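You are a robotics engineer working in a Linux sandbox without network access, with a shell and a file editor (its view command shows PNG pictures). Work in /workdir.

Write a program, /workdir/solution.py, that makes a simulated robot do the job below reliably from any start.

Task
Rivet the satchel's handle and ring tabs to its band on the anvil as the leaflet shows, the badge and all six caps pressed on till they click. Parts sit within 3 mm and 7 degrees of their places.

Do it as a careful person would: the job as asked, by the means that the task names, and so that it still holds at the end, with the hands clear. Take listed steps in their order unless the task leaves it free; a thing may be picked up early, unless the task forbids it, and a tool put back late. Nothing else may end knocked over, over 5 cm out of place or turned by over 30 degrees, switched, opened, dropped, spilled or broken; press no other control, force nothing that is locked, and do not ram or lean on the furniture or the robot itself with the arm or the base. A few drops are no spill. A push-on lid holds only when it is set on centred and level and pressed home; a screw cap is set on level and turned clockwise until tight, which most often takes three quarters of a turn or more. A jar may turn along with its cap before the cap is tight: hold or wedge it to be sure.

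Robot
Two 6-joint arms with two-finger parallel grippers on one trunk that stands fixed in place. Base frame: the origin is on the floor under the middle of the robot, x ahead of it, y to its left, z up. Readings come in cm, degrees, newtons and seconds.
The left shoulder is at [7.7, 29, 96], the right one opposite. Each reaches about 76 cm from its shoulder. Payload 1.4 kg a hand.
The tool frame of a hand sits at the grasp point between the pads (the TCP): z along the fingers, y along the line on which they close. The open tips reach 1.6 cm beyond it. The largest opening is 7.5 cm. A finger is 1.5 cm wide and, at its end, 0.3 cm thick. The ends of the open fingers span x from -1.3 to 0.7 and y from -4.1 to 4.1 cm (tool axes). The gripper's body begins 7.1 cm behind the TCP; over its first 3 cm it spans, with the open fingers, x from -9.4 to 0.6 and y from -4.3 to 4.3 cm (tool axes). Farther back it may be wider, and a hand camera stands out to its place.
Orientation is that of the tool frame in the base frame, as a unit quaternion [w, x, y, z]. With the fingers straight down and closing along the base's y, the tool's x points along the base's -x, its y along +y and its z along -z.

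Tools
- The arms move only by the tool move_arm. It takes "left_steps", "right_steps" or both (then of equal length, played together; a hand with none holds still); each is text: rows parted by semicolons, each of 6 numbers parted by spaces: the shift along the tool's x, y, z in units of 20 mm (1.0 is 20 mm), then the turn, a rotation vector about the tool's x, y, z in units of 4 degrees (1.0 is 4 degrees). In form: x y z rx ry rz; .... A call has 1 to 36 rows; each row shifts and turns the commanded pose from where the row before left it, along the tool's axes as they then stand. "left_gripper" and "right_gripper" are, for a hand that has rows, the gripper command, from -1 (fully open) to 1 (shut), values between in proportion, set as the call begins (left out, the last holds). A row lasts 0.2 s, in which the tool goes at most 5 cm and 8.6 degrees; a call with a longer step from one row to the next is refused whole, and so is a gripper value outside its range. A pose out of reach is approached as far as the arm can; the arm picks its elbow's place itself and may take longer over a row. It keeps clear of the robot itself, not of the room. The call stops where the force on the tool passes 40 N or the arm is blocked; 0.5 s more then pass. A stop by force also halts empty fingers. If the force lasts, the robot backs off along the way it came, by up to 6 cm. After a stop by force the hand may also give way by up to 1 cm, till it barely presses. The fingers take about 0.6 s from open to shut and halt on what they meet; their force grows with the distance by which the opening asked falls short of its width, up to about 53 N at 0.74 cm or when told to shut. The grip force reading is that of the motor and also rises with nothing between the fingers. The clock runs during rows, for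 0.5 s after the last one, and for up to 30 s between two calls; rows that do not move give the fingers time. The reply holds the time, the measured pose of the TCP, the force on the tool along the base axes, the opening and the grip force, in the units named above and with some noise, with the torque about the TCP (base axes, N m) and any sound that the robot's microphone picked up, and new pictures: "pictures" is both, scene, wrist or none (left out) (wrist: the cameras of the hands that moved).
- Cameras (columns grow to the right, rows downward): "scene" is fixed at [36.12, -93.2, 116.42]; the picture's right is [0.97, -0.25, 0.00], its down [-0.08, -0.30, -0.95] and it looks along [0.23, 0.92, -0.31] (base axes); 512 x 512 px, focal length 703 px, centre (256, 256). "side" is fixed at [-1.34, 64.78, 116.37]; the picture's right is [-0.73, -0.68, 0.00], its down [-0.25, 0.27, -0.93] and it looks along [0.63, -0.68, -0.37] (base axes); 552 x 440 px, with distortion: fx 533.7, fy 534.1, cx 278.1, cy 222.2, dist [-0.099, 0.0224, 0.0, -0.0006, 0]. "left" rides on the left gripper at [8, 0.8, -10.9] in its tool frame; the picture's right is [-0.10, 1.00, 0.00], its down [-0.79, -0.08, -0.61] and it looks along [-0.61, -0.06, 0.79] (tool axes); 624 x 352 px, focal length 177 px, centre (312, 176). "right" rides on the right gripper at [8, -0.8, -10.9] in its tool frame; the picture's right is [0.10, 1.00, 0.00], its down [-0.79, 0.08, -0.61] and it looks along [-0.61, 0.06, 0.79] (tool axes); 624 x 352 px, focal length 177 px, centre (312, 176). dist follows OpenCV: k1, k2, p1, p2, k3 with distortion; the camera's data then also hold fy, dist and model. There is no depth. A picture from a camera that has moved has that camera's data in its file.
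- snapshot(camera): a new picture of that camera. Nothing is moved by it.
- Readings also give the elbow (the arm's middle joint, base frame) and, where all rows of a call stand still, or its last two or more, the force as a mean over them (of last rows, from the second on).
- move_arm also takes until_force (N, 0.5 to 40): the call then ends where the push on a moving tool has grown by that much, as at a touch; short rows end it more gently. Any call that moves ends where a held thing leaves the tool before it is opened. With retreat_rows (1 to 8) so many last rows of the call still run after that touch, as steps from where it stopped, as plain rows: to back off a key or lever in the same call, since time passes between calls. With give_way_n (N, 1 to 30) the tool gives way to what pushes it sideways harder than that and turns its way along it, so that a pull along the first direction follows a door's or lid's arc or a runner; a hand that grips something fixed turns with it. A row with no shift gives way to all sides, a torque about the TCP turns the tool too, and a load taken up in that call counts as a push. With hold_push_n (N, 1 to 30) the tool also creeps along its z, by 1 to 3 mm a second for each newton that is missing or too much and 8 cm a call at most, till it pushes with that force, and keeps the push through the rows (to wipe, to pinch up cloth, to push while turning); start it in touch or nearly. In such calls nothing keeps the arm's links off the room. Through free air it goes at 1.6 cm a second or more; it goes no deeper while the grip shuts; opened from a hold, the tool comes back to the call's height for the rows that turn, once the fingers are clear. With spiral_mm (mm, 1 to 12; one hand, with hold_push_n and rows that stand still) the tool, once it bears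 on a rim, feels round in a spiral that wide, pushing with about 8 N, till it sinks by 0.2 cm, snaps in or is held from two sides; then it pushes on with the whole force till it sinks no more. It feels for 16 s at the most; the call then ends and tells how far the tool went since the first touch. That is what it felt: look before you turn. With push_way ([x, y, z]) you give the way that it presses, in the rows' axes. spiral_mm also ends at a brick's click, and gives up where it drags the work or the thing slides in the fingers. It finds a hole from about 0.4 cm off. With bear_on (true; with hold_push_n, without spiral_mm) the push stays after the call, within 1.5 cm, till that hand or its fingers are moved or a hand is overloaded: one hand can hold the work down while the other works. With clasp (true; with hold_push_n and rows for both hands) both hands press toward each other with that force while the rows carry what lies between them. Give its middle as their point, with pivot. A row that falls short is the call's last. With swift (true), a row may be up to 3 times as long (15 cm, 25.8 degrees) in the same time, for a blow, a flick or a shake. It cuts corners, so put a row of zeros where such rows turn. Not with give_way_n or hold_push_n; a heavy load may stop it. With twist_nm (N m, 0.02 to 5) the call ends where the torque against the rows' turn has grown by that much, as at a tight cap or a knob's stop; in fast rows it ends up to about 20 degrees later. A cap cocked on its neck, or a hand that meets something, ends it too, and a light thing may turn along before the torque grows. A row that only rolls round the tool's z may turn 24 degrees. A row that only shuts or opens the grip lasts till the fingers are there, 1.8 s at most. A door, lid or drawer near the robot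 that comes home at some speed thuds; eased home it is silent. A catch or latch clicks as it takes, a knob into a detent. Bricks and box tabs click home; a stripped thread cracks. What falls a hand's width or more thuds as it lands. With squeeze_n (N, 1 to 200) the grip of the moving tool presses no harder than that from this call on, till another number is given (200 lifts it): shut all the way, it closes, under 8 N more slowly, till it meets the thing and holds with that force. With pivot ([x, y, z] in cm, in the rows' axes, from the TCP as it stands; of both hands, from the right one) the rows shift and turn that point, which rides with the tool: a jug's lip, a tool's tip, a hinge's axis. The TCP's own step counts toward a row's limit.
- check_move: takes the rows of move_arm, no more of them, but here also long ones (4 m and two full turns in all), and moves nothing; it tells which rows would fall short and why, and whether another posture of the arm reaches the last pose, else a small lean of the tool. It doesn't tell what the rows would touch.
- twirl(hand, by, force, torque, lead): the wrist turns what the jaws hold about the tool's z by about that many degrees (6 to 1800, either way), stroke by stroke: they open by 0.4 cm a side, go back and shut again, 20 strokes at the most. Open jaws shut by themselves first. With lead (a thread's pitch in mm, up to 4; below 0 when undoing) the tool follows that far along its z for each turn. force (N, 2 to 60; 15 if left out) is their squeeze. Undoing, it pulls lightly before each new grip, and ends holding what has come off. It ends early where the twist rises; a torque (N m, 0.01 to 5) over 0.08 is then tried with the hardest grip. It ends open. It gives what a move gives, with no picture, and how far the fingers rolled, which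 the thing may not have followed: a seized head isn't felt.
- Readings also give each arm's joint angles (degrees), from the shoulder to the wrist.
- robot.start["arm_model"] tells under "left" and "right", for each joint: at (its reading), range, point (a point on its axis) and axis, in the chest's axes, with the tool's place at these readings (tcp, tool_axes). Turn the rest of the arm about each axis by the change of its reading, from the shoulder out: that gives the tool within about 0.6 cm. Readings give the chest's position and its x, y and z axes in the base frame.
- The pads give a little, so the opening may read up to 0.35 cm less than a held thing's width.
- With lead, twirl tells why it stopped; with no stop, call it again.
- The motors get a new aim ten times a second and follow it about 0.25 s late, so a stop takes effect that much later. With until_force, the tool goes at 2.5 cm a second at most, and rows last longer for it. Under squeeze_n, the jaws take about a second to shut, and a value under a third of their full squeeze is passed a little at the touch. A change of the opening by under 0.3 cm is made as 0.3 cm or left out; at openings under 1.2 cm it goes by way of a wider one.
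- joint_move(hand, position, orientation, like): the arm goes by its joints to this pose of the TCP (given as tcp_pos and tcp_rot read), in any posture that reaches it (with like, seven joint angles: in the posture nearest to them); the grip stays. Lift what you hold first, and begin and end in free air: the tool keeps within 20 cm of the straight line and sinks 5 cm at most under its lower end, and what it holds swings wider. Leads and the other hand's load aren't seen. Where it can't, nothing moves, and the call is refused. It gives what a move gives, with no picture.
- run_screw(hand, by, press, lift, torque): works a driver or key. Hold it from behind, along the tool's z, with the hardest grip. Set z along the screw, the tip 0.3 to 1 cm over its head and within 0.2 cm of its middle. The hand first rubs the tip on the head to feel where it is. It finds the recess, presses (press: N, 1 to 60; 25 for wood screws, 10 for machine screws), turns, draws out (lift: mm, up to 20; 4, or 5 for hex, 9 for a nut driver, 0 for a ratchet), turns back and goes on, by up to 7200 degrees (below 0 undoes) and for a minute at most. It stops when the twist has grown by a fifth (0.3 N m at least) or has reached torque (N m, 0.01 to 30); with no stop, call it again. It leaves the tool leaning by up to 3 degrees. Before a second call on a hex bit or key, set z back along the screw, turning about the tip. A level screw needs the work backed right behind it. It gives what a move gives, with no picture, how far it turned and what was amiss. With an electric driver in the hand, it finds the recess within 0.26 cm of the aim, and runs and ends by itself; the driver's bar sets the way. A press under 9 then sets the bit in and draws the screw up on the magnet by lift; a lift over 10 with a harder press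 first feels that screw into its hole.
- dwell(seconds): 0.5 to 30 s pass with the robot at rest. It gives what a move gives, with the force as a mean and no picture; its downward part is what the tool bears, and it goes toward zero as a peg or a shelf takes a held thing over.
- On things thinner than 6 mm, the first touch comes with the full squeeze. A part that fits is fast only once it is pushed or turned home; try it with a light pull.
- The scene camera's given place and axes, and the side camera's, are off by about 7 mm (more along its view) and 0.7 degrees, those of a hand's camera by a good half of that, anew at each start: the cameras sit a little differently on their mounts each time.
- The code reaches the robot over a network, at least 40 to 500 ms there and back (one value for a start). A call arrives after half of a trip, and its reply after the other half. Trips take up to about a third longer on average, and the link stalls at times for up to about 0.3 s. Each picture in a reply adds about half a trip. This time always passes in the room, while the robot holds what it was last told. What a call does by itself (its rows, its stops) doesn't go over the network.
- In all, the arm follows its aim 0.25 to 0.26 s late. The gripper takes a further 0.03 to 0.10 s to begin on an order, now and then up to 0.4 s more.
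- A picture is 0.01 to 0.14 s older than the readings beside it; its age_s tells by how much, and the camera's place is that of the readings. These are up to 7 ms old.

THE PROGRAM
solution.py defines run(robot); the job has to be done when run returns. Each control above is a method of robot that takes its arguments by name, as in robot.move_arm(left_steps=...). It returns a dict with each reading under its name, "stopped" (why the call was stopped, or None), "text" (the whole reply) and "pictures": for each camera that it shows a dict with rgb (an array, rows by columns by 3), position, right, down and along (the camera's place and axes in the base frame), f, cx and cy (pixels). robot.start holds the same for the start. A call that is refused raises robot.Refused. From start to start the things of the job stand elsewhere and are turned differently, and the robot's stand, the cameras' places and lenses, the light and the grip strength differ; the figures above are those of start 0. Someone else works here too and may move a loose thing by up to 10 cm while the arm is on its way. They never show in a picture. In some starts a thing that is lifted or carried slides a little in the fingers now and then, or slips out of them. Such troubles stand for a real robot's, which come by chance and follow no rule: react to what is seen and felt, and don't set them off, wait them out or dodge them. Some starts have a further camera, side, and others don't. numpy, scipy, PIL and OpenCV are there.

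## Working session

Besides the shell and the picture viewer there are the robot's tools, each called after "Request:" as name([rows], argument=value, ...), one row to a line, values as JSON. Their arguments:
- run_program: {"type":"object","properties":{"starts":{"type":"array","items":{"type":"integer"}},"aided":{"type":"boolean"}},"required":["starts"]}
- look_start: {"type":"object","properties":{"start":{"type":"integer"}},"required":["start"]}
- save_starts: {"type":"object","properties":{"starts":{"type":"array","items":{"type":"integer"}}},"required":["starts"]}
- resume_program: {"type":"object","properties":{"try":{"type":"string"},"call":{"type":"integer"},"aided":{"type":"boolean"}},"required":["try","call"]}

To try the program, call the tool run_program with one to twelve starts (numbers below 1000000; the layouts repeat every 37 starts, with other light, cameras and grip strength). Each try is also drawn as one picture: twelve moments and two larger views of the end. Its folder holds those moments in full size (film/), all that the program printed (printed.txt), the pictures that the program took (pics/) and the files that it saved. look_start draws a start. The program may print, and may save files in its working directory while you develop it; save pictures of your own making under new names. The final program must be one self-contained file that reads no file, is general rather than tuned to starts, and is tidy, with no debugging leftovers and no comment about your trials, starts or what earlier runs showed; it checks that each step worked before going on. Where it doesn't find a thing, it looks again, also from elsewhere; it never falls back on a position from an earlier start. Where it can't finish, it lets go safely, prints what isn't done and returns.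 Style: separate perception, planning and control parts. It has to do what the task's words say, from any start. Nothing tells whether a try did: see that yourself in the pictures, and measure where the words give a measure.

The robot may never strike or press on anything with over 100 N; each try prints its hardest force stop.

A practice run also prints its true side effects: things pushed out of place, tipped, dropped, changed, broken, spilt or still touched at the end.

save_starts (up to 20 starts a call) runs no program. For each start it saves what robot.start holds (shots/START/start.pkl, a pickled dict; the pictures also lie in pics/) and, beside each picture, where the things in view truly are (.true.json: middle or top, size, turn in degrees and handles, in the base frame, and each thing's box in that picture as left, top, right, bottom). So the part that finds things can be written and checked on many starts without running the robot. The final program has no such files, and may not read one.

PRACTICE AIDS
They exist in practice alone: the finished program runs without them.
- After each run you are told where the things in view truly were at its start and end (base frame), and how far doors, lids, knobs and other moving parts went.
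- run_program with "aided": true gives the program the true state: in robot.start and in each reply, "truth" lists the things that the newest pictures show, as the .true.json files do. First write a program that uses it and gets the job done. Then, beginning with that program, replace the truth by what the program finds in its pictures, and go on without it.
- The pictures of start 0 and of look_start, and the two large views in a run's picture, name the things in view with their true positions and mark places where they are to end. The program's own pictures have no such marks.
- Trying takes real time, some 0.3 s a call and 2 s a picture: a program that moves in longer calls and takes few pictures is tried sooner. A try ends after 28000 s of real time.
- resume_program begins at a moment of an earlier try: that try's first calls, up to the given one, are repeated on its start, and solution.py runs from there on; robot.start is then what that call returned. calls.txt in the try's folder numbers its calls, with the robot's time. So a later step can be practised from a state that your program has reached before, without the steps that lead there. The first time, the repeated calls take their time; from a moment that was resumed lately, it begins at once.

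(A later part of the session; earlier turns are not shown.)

View /workdir/tmp/ends_066.png

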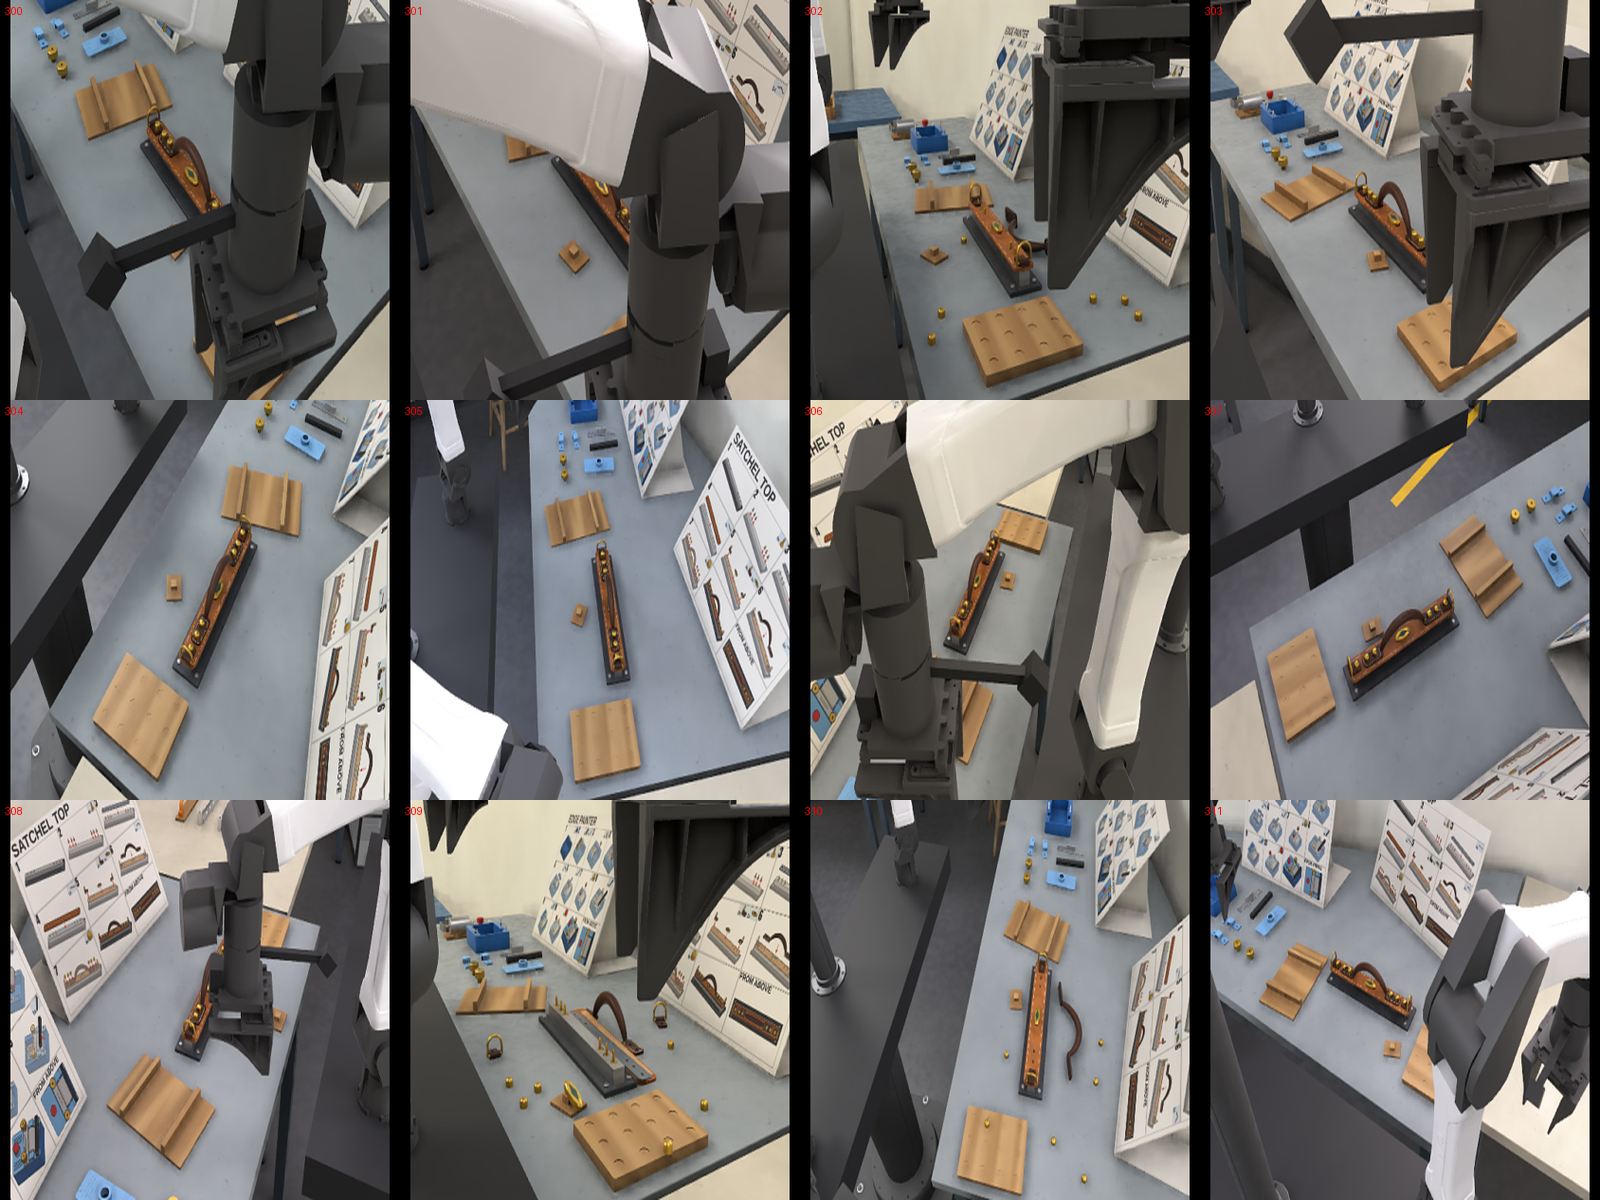

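```bash
cd /workdir; cat src/23_find.py src/24_scene.py src/25_scene.py
```

```text
def ramp(values, low, high):
    return np.clip((values - low) / (high - low), 0, 1)


# How much colours, given by their channels, look like a material, from 0 to 1.
MATERIALS = {
    "light": lambda c: ramp(c("grey"), 0, 1.1),
    "gold": lambda c: ramp(c("gold"), 0.08, 0.3),
    "brown": lambda c: ramp(c("gold"), -0.04, -0.15) * ramp(c("grey"), 0.75, 0.55) * ramp(c("red"), 0.03, 0.1),
    "orange": lambda c: ramp(c("red"), 0.16, 0.22) * ramp(c("grey"), 0.45, 0.65),
    "wood": lambda c: ramp(abs(c("red") - 0.13), 0.1, 0.04) * ramp(c("gold"), -0.15, -0.05),
    "green": lambda c: ramp(c("red"), 0.0, -0.12) * ramp(c("gold"), 0.05, 0.2),
    "grey": lambda c: ramp(abs(c("red")), 0.07, 0.03) * ramp(c("grey"), 0.5, 0.75),
}


class Plan:
    """Looks down on the table: the views are laid out on a level of the bench, in cells of a fixed size."""

    def __init__(self, views, bench, screens=(), cell=0.2, low=(-27, -38), high=(30, 54)):
        self.views, self.bench, self.screens, self.cell, self.mosaics = views, bench, screens, cell, {}
        self.grid = np.stack(np.meshgrid(*(np.arange(a, b, cell) for a, b in zip(low, high))), -1)

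    def mosaic(self, material, height):
        """How much each cell looks like the material. Near views count most, and those hardly in
        which a screen may hide the cell."""
        if (material, height) not in self.mosaics:
            points = apply(self.bench, np.dstack([self.grid, np.full(self.grid.shape[:2], height)]))
            total = weights = 0
            for view in self.views:
                pixels, trust = view.project(points), np.full_like(view.clear, 30)
                for body in self.screens:
                    for piece in body.shape.solids:
                        fill(trust, view.project(apply(body.pose, piece.corners)))
                weight = sample(view.clear * trust, pixels, cv2.INTER_NEAREST) * norm(points - view.camera[:3, 3]) ** -3.0
                total = total + weight * MATERIALS[material](functools.partial(channel, view.values("rgb", pixels)))
                weights = weights + weight
            self.mosaics[material, height] = (total / np.maximum(weights, 1e-9)).astype(np.float32)
        return self.mosaics[material, height]

    def is_ours(self, place):
        """Whether a small part at this place belongs to the job, and not to the one beside it."""
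        x, y, _ = apply(inverse(self.bench), place)
        return x > -23 and y < 33

    def peaks(self, material, height, least):
        """The places at this height that look more like the material than those round them, the best first."""
        likeness = cv2.GaussianBlur(self.mosaic(material, height), (0, 0), 0.8)
        tops = (likeness == cv2.dilate(likeness, np.ones((7, 7)))) & (likeness > least)
        cells = self.grid[tops][np.argsort(-likeness[tops])]
        return apply(self.bench, prism(cells, height))

    def kernel(self, yaw, inside, reach):
        """A patch turned by yaw that averages over the cells where inside(along, across) holds."""
        ticks = np.arange(-int(reach / self.cell), int(reach / self.cell) + 1) * self.cell
        turned = (ticks + 1j * ticks[:, None]) * np.exp(-1j * np.radians(yaw))
        patch = inside(turned.real, turned.imag).astype(np.float32)
        return patch / patch.sum()

    def search(self, shape, level, count, known, stands=()):
        """The best (score, pose) pairs for a shape on this level, beside the known bodies and over the stands."""
        terms, yaws, reach = PATTERNS[shape]
        best, best_yaws = -np.inf, 0
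        for yaw in yaws:
            scores = sum(weight * cv2.filter2D(self.mosaic(material, level + height), -1, self.kernel(yaw, inside, reach),
                                               borderType=cv2.BORDER_REPLICATE) for weight, material, height, inside in terms)
            best, best_yaws = np.maximum(best, scores), np.where(scores > best, yaw, best_yaws)
        taken = np.zeros(self.grid.shape[:2], np.uint8)
        for body in known:
            for piece in body.shape.solids:
                corners = apply(inverse(self.bench) @ body.pose, piece.corners)
                fill(taken, (corners[:, :2] - self.grid[0, 0]) / self.cell)
        best, found = best - cv2.dilate(taken, np.ones((9, 9))), []
        for stand in stands:
            best -= norm(self.grid - apply(inverse(self.bench), stand.place)[:2]) > stand.shape.radius
        for _ in range(count):
            cell = np.unravel_index(best.argmax(), best.shape)
            found.append((best[cell], self.bench @ pose((*self.grid[cell], level), best_yaws[cell] * Z)))
            best[norm(self.grid - self.grid[cell]) < 2.5] = -np.inf
        return found


def box(half_length, half_width, x=0.0, y=0.0):
    return lambda along, across: (abs(along - x) < half_length) & (abs(across - y) < half_width)


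def rim(inner, outer):
    return lambda along, across: box(*outer)(along, across) & ~box(*inner)(along, across)


def mirrored(inside):
    return lambda along, across: inside(abs(along), abs(across))


def round_posts(inner, outer):
    def inside(along, across):
        distance = np.hypot(abs(along[..., None] - POST_PLACES).min(-1), across)
        return (inner <= distance) & (distance < outer)
    return inside


# What each kind of thing looks like from above: its terms, each a weight, a material, a height
# and a region; the yaws at which it may stand; and how far the terms reach.
PATTERNS = {
    ANVIL: ([(1, "light", 2.6, box(13.5, 0.9)), (-2, "light", 0.8, rim((14.2, 1.3), (15, 2.9))),
             (1, "light", 0.8, rim((15.3, 3.3), (16.3, 4.3)))], np.arange(20, 161, 2), 17),
    BLOCK: ([(1, "wood", 1.2, box(5.8, 7.8)), (-1, "wood", 1.2, rim((6.3, 8.3), (8, 10)))], np.arange(0, 180, 3), 13),
    BAND: ([(1, "orange", 0.3, box(14, 1.8)), (-1, "orange", 0.3, rim((14.4, 2.2), (15.6, 3.2)))],
           np.arange(-90, 90, 2), 16),
    STRIP: ([(-1, "light", 0.15, round_posts(0, 0.25)), (1, "light", 0.15, round_posts(0.45, 1.0)),
             (0.4, "grey", 0.15, box(13, 1.2)), (-0.3, "grey", 0.15, mirrored(box(8, 0.3, 0, 1.9)))],
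            np.arange(-90, 90, 1.5), 14),
    HANDLE: ([(0.7, "brown", 0.3, mirrored(box(2.2, 1.0, 8.2))), (0.3, "brown", 4.6, box(2, 0.6)),
              (-0.7, "brown", 0.3, mirrored(lambda a, b: (a > 7) & rim((10.9, 1.5), (11.8, 2.4))(a, b)))],
             np.arange(0, 180, 3), 12.5),
    TAB: ([(0.6, "brown", 0.3, box(0.9, 0.9, 0.1)), (0.3, "gold", 2.7, box(0.2, 0.7, 1.6)),
           (0.3, "gold", 1.4, lambda a, b: box(0.2, 0.2, 1.6, 1.35)(a, abs(b))),
           (-0.6, "brown", 0.3, lambda a, b: (a < 0.8) & rim((1.2, 1.3), (1.8, 1.9))(a, b))], np.arange(0, 360, 10), 2.7),
    BADGE: ([(0.5, "green", 0.75, box(0.55, 0.25)), (0.5, "gold", 0.6, mirrored(box(0.3, 0.35, 1.4))),
             (-0.5, "gold", 0.6, rim((2.1, 1.1), (2.5, 1.7)))], np.arange(0, 180, 7.5), 3.1),
}


FLAT = (1, 1, 0, 0, 0, 4)  # the spread of a thing that stands on a known level


def refine(body, views, blockers=(), reaches=(3, 2, 1.5), fewest=8):
    """Fits the body's pose to its outlines; returns the share of them that was found in place."""
    for reach in reaches:
        sightings = [trace(view, body, reach, blockers) for view in views]
        adjust(sightings, [body], tolerance=reach / 2.5)
    return match_of(sightings, fewest)


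def refine_from(starts, body, views, blockers, spread, enough=0.75):
    """Fits the body's pose from each of the starts until one matches well; keeps the best."""
    best = (-1, None)
    for start in starts:
        body.pose = start
        body.expect(spread)
        best = max(best, (refine(body, views, blockers, (4, 3, 2, 1.5, 1.5)), body.pose), key=lambda pair: pair[0])
        if best[0] > enough:
            break
    body.pose = best[1]
    return best[0]


def likely_poses(body, views, blockers, poses, axes, count=3):
    """Yields those of the poses, each shifted by up to 1.2 cm along two axes, that suit the views best."""
    shifts = np.array(list(itertools.product(np.arange(-12, 13) / 10, repeat=2))) @ axes
    scores, shown = np.zeros((2, len(poses), len(shifts)))
    for view in views:
        placed = outer_frame(view, body)
        inward = inverse(view.camera) @ placed @ inverse(body.pose)
        offsets = shifts @ inward[:3, :3].T
        for look, points, _, normals in outline_samples(view, body, blockers, spacing=2 + body.shape.radius / 4):
            steps = normals * np.maximum(0.06 * view.scale(apply(placed, points)), 1)[:, None]
            for k, each in enumerate(poses):
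                pixels = view.pixels(apply(inward @ each, points) + offsets[:, None])
                inside, outside = (view.values(look.channel, pixels + k * steps, look.stitched) for k in (-1, 1))
                clear = sample(view.clear, pixels, cv2.INTER_NEAREST)
                scores[k] += np.sum(np.sqrt(ramp(contrast(look, inside, outside), 0.02, 0.3)) * clear, 1)
                shown[k] += clear.sum(1)
    scores = scores / np.maximum(shown, 0.7 * shown.max() + 1) - 0.03 * norm(shifts)
    for _ in range(count):
        k, j = np.unravel_index(scores.argmax(), scores.shape)
        scores[max(k - 2, 0):k + 3, norm(shifts - shifts[j]) < 0.35] = -np.inf
        yield shifted(poses[k], shifts[j])


def refit(body, match_at, poses, axes, views, blockers, doubt):
    """Fits the body's pose from where it was, or from a likely pose if that matches better by
    more than the doubt; returns the match."""
    start = body.pose
    fits = [(match_at(start), body.pose)]
    if fits[0][0] < 1 - doubt:
        body.pose = start
        fits += [(match_at(each), body.pose) for each in list(likely_poses(body, views[:2], blockers, poses, axes))]
    match, body.pose = max(fits, key=lambda fit: fit[0] + doubt * (fit is fits[0]))
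    body.fits = [round(float(f[0]), 2) for f in fits]  #D
    return match


def doubles(body, others):
    """Whether a post or cap has been fitted onto another brass part."""
    def overlaps(other):
        if other.shape in ROUND:
            return norm(other.middle - body.middle) < 0.6
        return other.shape in (TAB, BADGE) and other.shape.distance(apply(inverse(other.pose), [body.middle])) < 0.3

    return body.shape in ROUND and any(overlaps(other) for other in others if other is not body and other.holder is None)


def refind(body, views, blockers):
    """Fits the pose of a standing part anew, also if it has been nudged; returns how well that matches."""
    spins = body.shape in ROUND and tilt_of(body.pose) % 140 < 40
    sweep = 0 if spins else min(50 / body.shape.radius, 20)

    def match_at(start):
        body.pose = start
        body.expect((0.15, 0.15, 0.1 if body.shape in ROUND else 0.02, 0, 0, sweep / 6))
        match = refine(body, views, blockers, (4, 3, 2, 1.5)) * (not doubles(body, blockers))
        return min(match, 0.2 + least_match([trace(view, body, 1.5, blockers) for view in views], body))

    poses = [nudged(body.pose, np.r_[0 * Z, turn * Z]) for turn in np.unique(np.linspace(-sweep, sweep, 15))]
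    return refit(body, match_at, poses, np.array([X, Y]), views, blockers, 0.1)


PINCH = pose((0.1, 0, FINGER_END - 0.6))  # about where the pads hold a part

# How far a held part is expected to move from one picture to the next. A ring tab hardly turns,
# and it is often seen almost edge on, when it would look the same if it had.
PLAYS = {**dict.fromkeys(ROUND, (0.1, 0.03, 0.06, 1, 2, 0)),
         **dict.fromkeys((STRIP, BAND, BADGE), (0.04, 0.02, 0.02, 0.3, 1.5, 0.3)),
         HANDLE: (0.04, 0.02, 0.02, 1.5, 1.5, 0.3), TAB: (0.04, 0.02, 0.03, 0.9, 0.45, 0.3)}


def track_shutting(body, view, blockers):
    """Fits the pose of a part that the fingers have just pushed into line, and that still stands."""
    if body.shape in ROUND:
        body.expect(PLAYS[body.shape])
    else:
        up = view.fingers[2, :3]
        ahead = unit(np.cross(Y, up))
        body.expect((0.1, 0.05, 0.01, 3 if body.shape in TALL else 0.3, 0.05, 1),
                    frame(PINCH[:3, 3], ahead, np.cross(up, ahead), up))
    refine(body, [view], blockers, (6, 4, 3, 2, 1.5) if body.shape in TALL else (3, 2, 1.5))


def track(body, view, blockers, first):
    """Fits the pose of a held part, also if it has turned between the fingers; it cannot have slid
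    far from its first pose without dropping."""
    def slide():
        return apply(body.pose @ inverse(first), PINCH[:3, 3]) - PINCH[:3, 3]

    def match_at(start):
        body.pose = start
        body.expect(PLAYS[body.shape], None if body.shape in ROUND else PINCH)
        return refine(body, [view], blockers, (3, 2, 1.5)) - 0.3 * max(norm(slide()) - 0.3, 0)

    if body.shape in ROUND:
        start, match = body.pose, match_of([trace(view, body, 1.5, blockers)])
        body.fits = [round(float(match), 2), round(float(match_at(start)), 2)]  #D
        if match_at(start) < max(match + 0.3, 0.75):
            body.pose = start
        return
    turns = [0] if body.shape is TAB else np.linspace(-1, 1, 21) * min(130 / body.shape.radius, 30)
    poses = [PINCH @ pose(turn=turn * Y) @ inverse(PINCH) @ shifted(body.pose, -slide()) for turn in turns]
    refit(body, match_at, poses, 0.6 * np.array([X, Z]), [view], blockers, 0.25)


def best_views(views, place, blockers, count, radius=0.55):
    """The views that show most of a small thing at this place, and largest."""
    probes = place + radius * np.array([X, -X, Y, -Y, Z, 0 * Z])
    merits = [np.mean(view.shows(probes) & ~hidden(view, probes, blockers)) ** 3 * view.scale(place)
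              if view.shows(place) else 0 for view in views]
    return [views[i] for i in np.argsort(merits)[::-1][:count] if merits[i] > 0.3 * max(merits)]


BORE_PROBES = np.array([prism(circle(0.42), 0), prism(circle(0.1), 0)])


def silhouette(view, body):
    """The pixels round a small body, and how much of each it covers."""
    middle = apply(body.pose, body.shape.middle)
    half = int(min(1.25 * view.scale(middle) * norm(view.rays(view.project(middle))) + 3, 60))
    corner = np.round(view.project(middle)) - half
    drawn = np.zeros((8 * half, 8 * half), np.uint8)
    for piece in body.shape.solids:
        fill(drawn, (view.project(apply(body.pose, piece.corners)) - corner + 0.5) * 4 - 0.5, 255)
    drawn = cv2.resize(drawn.astype(np.float32) / 255, None, None, 0.25, 0.25, cv2.INTER_AREA)
    return np.dstack(np.meshgrid(*[np.arange(2 * half)] * 2)) + corner, cv2.GaussianBlur(drawn, (0, 0), 0.8)


def bore_shows(view, cap):
    """How well a view should show a cap's bore, from 0 to 1."""
    facing = -unit(view.camera[:3, 3] - cap.place) @ cap.pose[:3, 2]
    return ramp(facing, 0.3, 0.55) * ramp(view.scale(cap.place), 6, 12) * view.shows(apply(cap.pose, BORE_PROBES)).all()


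def bore_darkness(view, cap, shift):
    """How much darker than most of the rim round it a cap's bore is."""
    rim, bore = view.values("grey", view.project(apply(cap.pose, BORE_PROBES)) + shift)
    return 1 - bore.min() / max(np.percentile(rim, 20), 0.05)


def open_pixels(view, place, level, blockers):
    """The mask of a view's pixels that have nothing in front of a small part on this level, and not the floor behind it."""
    pixels = np.argwhere(view.clear)[:, ::-1]
    pixels = pixels[norm(pixels - view.project(place)) < 2.5 * view.scale(place)]
    pixels = pixels[apply(inverse(view.eye.bench), view.on_level(pixels, TABLE))[:, 0] > TABLE_FRONT + 0.4]
    mask, origin, rays = np.zeros_like(view.clear), view.camera[:3, 3], unit(view.rays(pixels))
    if len(pixels):
        depths = np.minimum(norm(place - origin) - 0.3, (level + 0.3 - origin[2]) / np.minimum(rays[:, 2], -1e-3))
        mask[pixels[:, 1], pixels[:, 0]] = ~hidden(view, origin + rays * depths[:, None], blockers, 0.06)
    return mask


def gold_match(body, masks, play=0.25):
    """How well a gold body explains the gold round it, from about 1 down, in views that are given
    with the masks of their open pixels; each view may be off by the play."""
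    misfit = total = 1e-6
    evidence = 0
    for view, mask in masks.items():
        pixels, drawn = silhouette(view, body)
        near, shift = cv2.dilate(drawn, np.ones((5, 5))) > 0.02, np.zeros(2)
        limit = play * view.scale(body.place)
        for step in (1, 1, 0):
            usable = sample(mask, pixels + shift) * near
            gold = ramp(view.values("gold", pixels + shift), 0.05, 0.43)
            seen, modelled = (np.tensordot(usable * each + 1e-9, pixels) / np.sum(usable * each + 1e-9)
                              for each in (gold, drawn))
            shift = np.clip(shift + step * (seen - modelled), -limit, limit)
        misfit, total = misfit + np.sum(usable * (gold - drawn) ** 2), total + np.sum(usable * drawn ** 2)
        sharpness = body.shape is CAP and bore_shows(view, body)
        if sharpness:
            evidence += sharpness * np.clip(0.6 * (bore_darkness(view, body, shift) - 0.1 - 0.16 * sharpness), -0.08, 0.12)
    return 1 - misfit / total + np.clip(evidence, -0.15, 0.15)


# Each way that a post or cap can rest: the turn of its axis from upright, the height of its
# origin, and the point of its axis that looks like its middle.
RESTS = [(POST, 0, 0.0, 0.45), (POST, 106, 0.53, 0.5), (CAP, 0, 0.0, 0.45), (CAP, 90, 0.6, 0.45),
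         (CAP, 180, 0.95, 0.45)]


def identify(place, level, views, blockers, unlikely=()):
    """The post or cap, resting on this level, that best explains the gold at this place, and how
    well it does. One of an unlikely shape has to be clearly the best."""
    fits, masks = [], {view: open_pixels(view, place, level, blockers) for view in views}
    for shape, tilt, height, middle in RESTS:
        options = []
        for yaw in np.arange(0, 360, 22.5) if tilt % 180 else [0]:
            guess = pose(turn=yaw * Z) @ pose(turn=tilt * Y)
            guess[:3, 3] = *(place - middle * guess[:3, 2])[:2], level + height
            options.append(Body(shape, guess, (1, 1, 0.03, 0, 0, 20 * (tilt % 180 > 0))))
        body = max(options, key=lambda option: gold_match(option, masks))
        refine(body, views, blockers, (2, 1.5, 1.5))
        fits.append((gold_match(body, masks) - 0.015 * (tilt > 0), body))
    return max(fits, key=lambda fit: fit[0] - 0.15 * (fit[1].shape in unlikely))


def badge_likeness(badge, views):
    """How green a badge's face is and how brassy its back, in the views that show them; from 0 to 1."""
    total, weights = 0, 0.01
    for view in views:
        facing = unit(view.camera[:3, 3] - badge.middle) @ badge.pose[:3, 2]
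        probes = apply(badge.pose, prism(circle(1, count=8) * (0.6, 0.2), 0.56 * (facing > 0)))
        colours = functools.partial(channel, view.values("rgb", view.project(probes)))
        green, gold = MATERIALS["green"](colours), MATERIALS["gold"](colours)
        total += facing ** 2 * np.mean(green if facing > 0 else gold * (1 - green))
        weights += facing ** 2
    return total / weights


def identify_badge(flat, views, blockers):
    """The badge, on its pins, its edge or its face, that best explains the views over this level pose."""
    views, options = best_views(views, flat[:3, 3] + 0.5 * Z, blockers, 5), [(0, flat)]
    for roll in (19, -19, 90, -90, 180) if len(views) > 1 else ():
        badge = Body(OUTLINED_BADGE, flat)
        starts = [flat @ shifted(resting(BADGE, pose(turn=roll * X)), rise * Z) for rise in (0, 0.45)]
        match = refine_from(starts, badge, views, blockers, (1, 1, 0.3, 8, 8, 8), 0.88)
        options.append((match + 0.7 * badge_likeness(badge, views) - 0.55, badge.pose))
        print('     roll', roll, badge.place, 'tilt %.0f match %.2f like %.2f' % (tilt_of(badge.pose), match, badge_likeness(badge, views)))  #D
    score, best = max(options, key=lambda pair: pair[0])
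    return score, Body(BADGE, best @ pose(turn=180 * (best[2, 1] < 0) * Z))  # always rolled the same way round


def identify_tab(guess, views, blockers):
    """The ring tab near this guess that best explains the views, and how well it does."""
    tab, views = Body(TAB, guess, FLAT), best_views(views, guess[:3, 3] + Z, blockers, 8, 1.3)
    match = refine(tab, views, blockers, (4, 3, 2), 15) if views else 0
    if 0.35 < match < 0.75:
        match = refine_from([tab.pose @ pose(turn=yaw * Z) for yaw in (0, -20, 20)], tab, views, blockers, FLAT)
    twins = [other for other in blockers if other.shape is TAB and other.holder is None]
    return match * all(norm(other.middle - tab.middle) > 2 for other in twins), tab


def reidentify(body, views, blockers, supports, unlikely):
    """What a small part turns out to be in these views, and how well that explains them."""
    lowest, under = apply(body.pose, body.shape.corners)[:, 2].min(), level_at(body.middle, supports)
    level = under if -0.1 < lowest - under < 0.7 else lowest
    if body.shape is BADGE:
        return identify_badge(pose((*body.middle[:2], level), heading(body.pose[:3, 0]) * Z), views, blockers)
    place = triangulate(views, np.r_[apply(body.pose, 0.45 * Z)[:2], level + 0.45])
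    return identify(place, level, views, blockers, unlikely)


def level_at(place, supports):
    """The height of the top of whatever lies under this place."""
    level = TABLE
    for body in supports:
        inward = inverse(body.pose)
        for piece in body.shape.solids:
            start, end = apply(inward, [(*place[:2], TABLE + 10), (*place[:2], TABLE)])
            level = max(level, TABLE + 10 * (1 - piece.crossed(start, end[None], 0)[0]))
    return TABLE + ANVIL_PLATE if abs(level - TABLE - 0.58) < 0.05 else level


def find_rivets(plan, supports, blockers, known):
    """The posts and caps that the plan shows besides the known ones; the surest first."""
    options = []
    for height in (0, 1.0, 2.1, 2.85):
        for place in plan.peaks("gold", height + 0.45, 0.22):
            levels = (level_at(place + step, supports) for step in 0.45 * np.array([0 * X, X, -X, Y, -Y]))
            level = next((level for level in levels if abs(level - TABLE - height) < 0.45), None)
            place[2] = (level or 0) + 0.45
            if level is None or not plan.is_ours(place) or any(
                    body.shape.distance(apply(inverse(body.pose), [place])) < 0.35 for body in (*known, *blockers)):
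                continue
            seeing = best_views(plan.views, place, blockers, 6)
            if len(seeing) > 1:
                place = triangulate(seeing, place)
                if np.percentile([view.values("gold", view.project(place)) for view in seeing], 30) > 0.14:
                    options.append(identify(place, level, seeing, blockers))
    found = []
    for score, body in sorted(options, key=lambda pair: -pair[0]):
        if score > 0.45 and all(norm((body.middle - other.middle)[:2]) > 0.95 for other in (*known, *found)):
            body.certainty = score
            found.append(body)
    print('rivets', [describe((b.certainty, b)) for b in found])  #D
    return found


def triangulate(views, place):
    """Moves a place on its level to the middle of the gold that the views show round it."""
    ticks = np.linspace(-0.8, 0.8, 17)
    around = np.dstack([*np.meshgrid(ticks, ticks), np.zeros((17, 17))]).reshape(-1, 3)
    for _ in range(2):
        gold = np.mean([np.clip(view.values("gold", view.project(place + around)), 0, 0.4)
                        for view in views], 0)
        weight = np.maximum(gold - 0.5 * gold.max(), 0) + 1e-9
        place = place + weight @ around / weight.sum()
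    return place




def fit_fingers(eye, views):
    """Finds where the fingers are in the camera's axes, from their dark outlines."""
    fingers = Body(None, np.eye(4), [0.4] * 3 + [0.25] * 3)
    fingers.holder = eye
    for reach in (10, 6, 3, 2, 1.5):
        sightings = []
        for view in views:
            view.clear = np.ones_like(view.clear)
            fingers.shape = Shape("fingers", [Piece(solid, DARK) for solid in finger_solids(view.opening)[:4]])
            sightings.append(trace(view, fingers, reach))
            sightings[-1].noise = np.where(sightings[-1].points[:, 2] > -3, sightings[-1].noise, np.inf)
        adjust(sightings, [fingers], tolerance=reach / 2.5)
    eye.grip = eye.grip @ fingers.pose
    for view in views:
        view.update()
        view.balance()


class Scene:
    """What is known to be where: fixtures, loose parts, and the parts already in their places."""

    def __init__(self):
        self.anvil = None
        self.fixtures, self.loose, self.placed = [], [], []
        self.fast = []  # the placed parts that have snapped home
        self.hints = []  # places where a missing part may be
        self.ghosts = {}  # small parts that a close look has not borne out, with their scores

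    @property
    def bench(self):
        """The frame of the table: under the anvil's middle, x away from the front edge, y along the anvil."""
        return self.anvil.pose @ pose(turn=-90 * Z)

    def bodies(self, *excepted):
        return [body for body in self.fixtures + self.loose + self.placed if body not in excepted]

    def standing(self, *excepted):
        return [body for body in self.bodies(*excepted) if body.holder is None]

    def supports(self):
        """The things on which a small part may lie."""
        return [self.anvil] + [body for body in self.standing() if body.shape in (BLOCK, RACK, STRIP, BAND)]

    def top(self):
        """The height that nothing on the table reaches, also if a large part has gone astray."""
        return max(TABLE + (8 if self.lacks_tall() else 4), *(body.top for body in self.standing()))

    def lacks_tall(self):
        return any(self.missing(shape) for shape in (HANDLE, STRIP, BAND))

    def count(self, *shapes):
        return sum(body.shape in shapes for body in self.loose + self.placed)

    def missing(self, shape):
        return max(LARGE_PARTS.get(shape, [len(POST_PLACES)])[0] - self.count(shape), 0)

    def complete(self):
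        return not any(self.missing(shape) for shape in (*LARGE_PARTS, *ROUND))

    def doubtful(self):
        """The small parts that need a close look: a fallen badge, the caps, and all but the clear, upright posts."""
        return [body for body in self.loose if body.certainty < (
            0.8 if body.shape is POST and tilt_of(body.pose) < 35 and self.count(POST) <= len(POST_PLACES) else np.inf)]

    def accounted_for(self, body):
        """The shapes of which all the parts are known for sure, even without this one."""
        sure = self.bodies(body, *self.doubtful())
        return [shape for shape in ROUND if sum(other.shape is shape for other in sure) >= len(POST_PLACES)]

    def forget(self, body):
        for bodies in (self.loose, self.placed):
            if body in bodies:
                bodies.remove(body)

    def on_anvil(self, along=0.0, height=0.0, yaw=0.0):
        return self.anvil.pose @ pose((along, 0, ANVIL_TOP + height), yaw * Z)


class Watch:
    """The views of one approach, fitted together with everything that they show."""

    def __init__(self, scene, unsure=()):
        self.scene, self.views, self.sightings = scene, [], []
        self.free = scene.standing(scene.anvil, *unsure)
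        for body in self.free:
            body.expect((0.12, 0.12, 0, 0, 0, 0 if body.shape in ROUND else 0.4))

    def add(self, view):
        blockers = self.scene.bodies()
        shown = [self.scene.anvil] + [
            body for body in self.free if body.holder is None and (
                body.shape.radius > 5 or view.shows(body.place) and view.scale(body.place) > 5.5)]
        self.views.append(view)
        for reach in (3, 2, 1.5):
            fresh = [trace(view, body, reach, blockers) for body in shown]
            fresh = [s for s in fresh if np.isfinite(s.noise).sum() > max(0.4 * len(s.points), 2)]
            shown = [sighting.body for sighting in fresh]
            seen = [body for body in self.free if any(s.body is body for s in self.sightings + fresh)]
            adjust(self.sightings + fresh, seen, self.views, tolerance=reach / 2.5)
        self.sightings += fresh
        for body in seen:
            if body not in self.scene.placed or body in self.scene.fast:
                body.pose = body.guess
        return view
```

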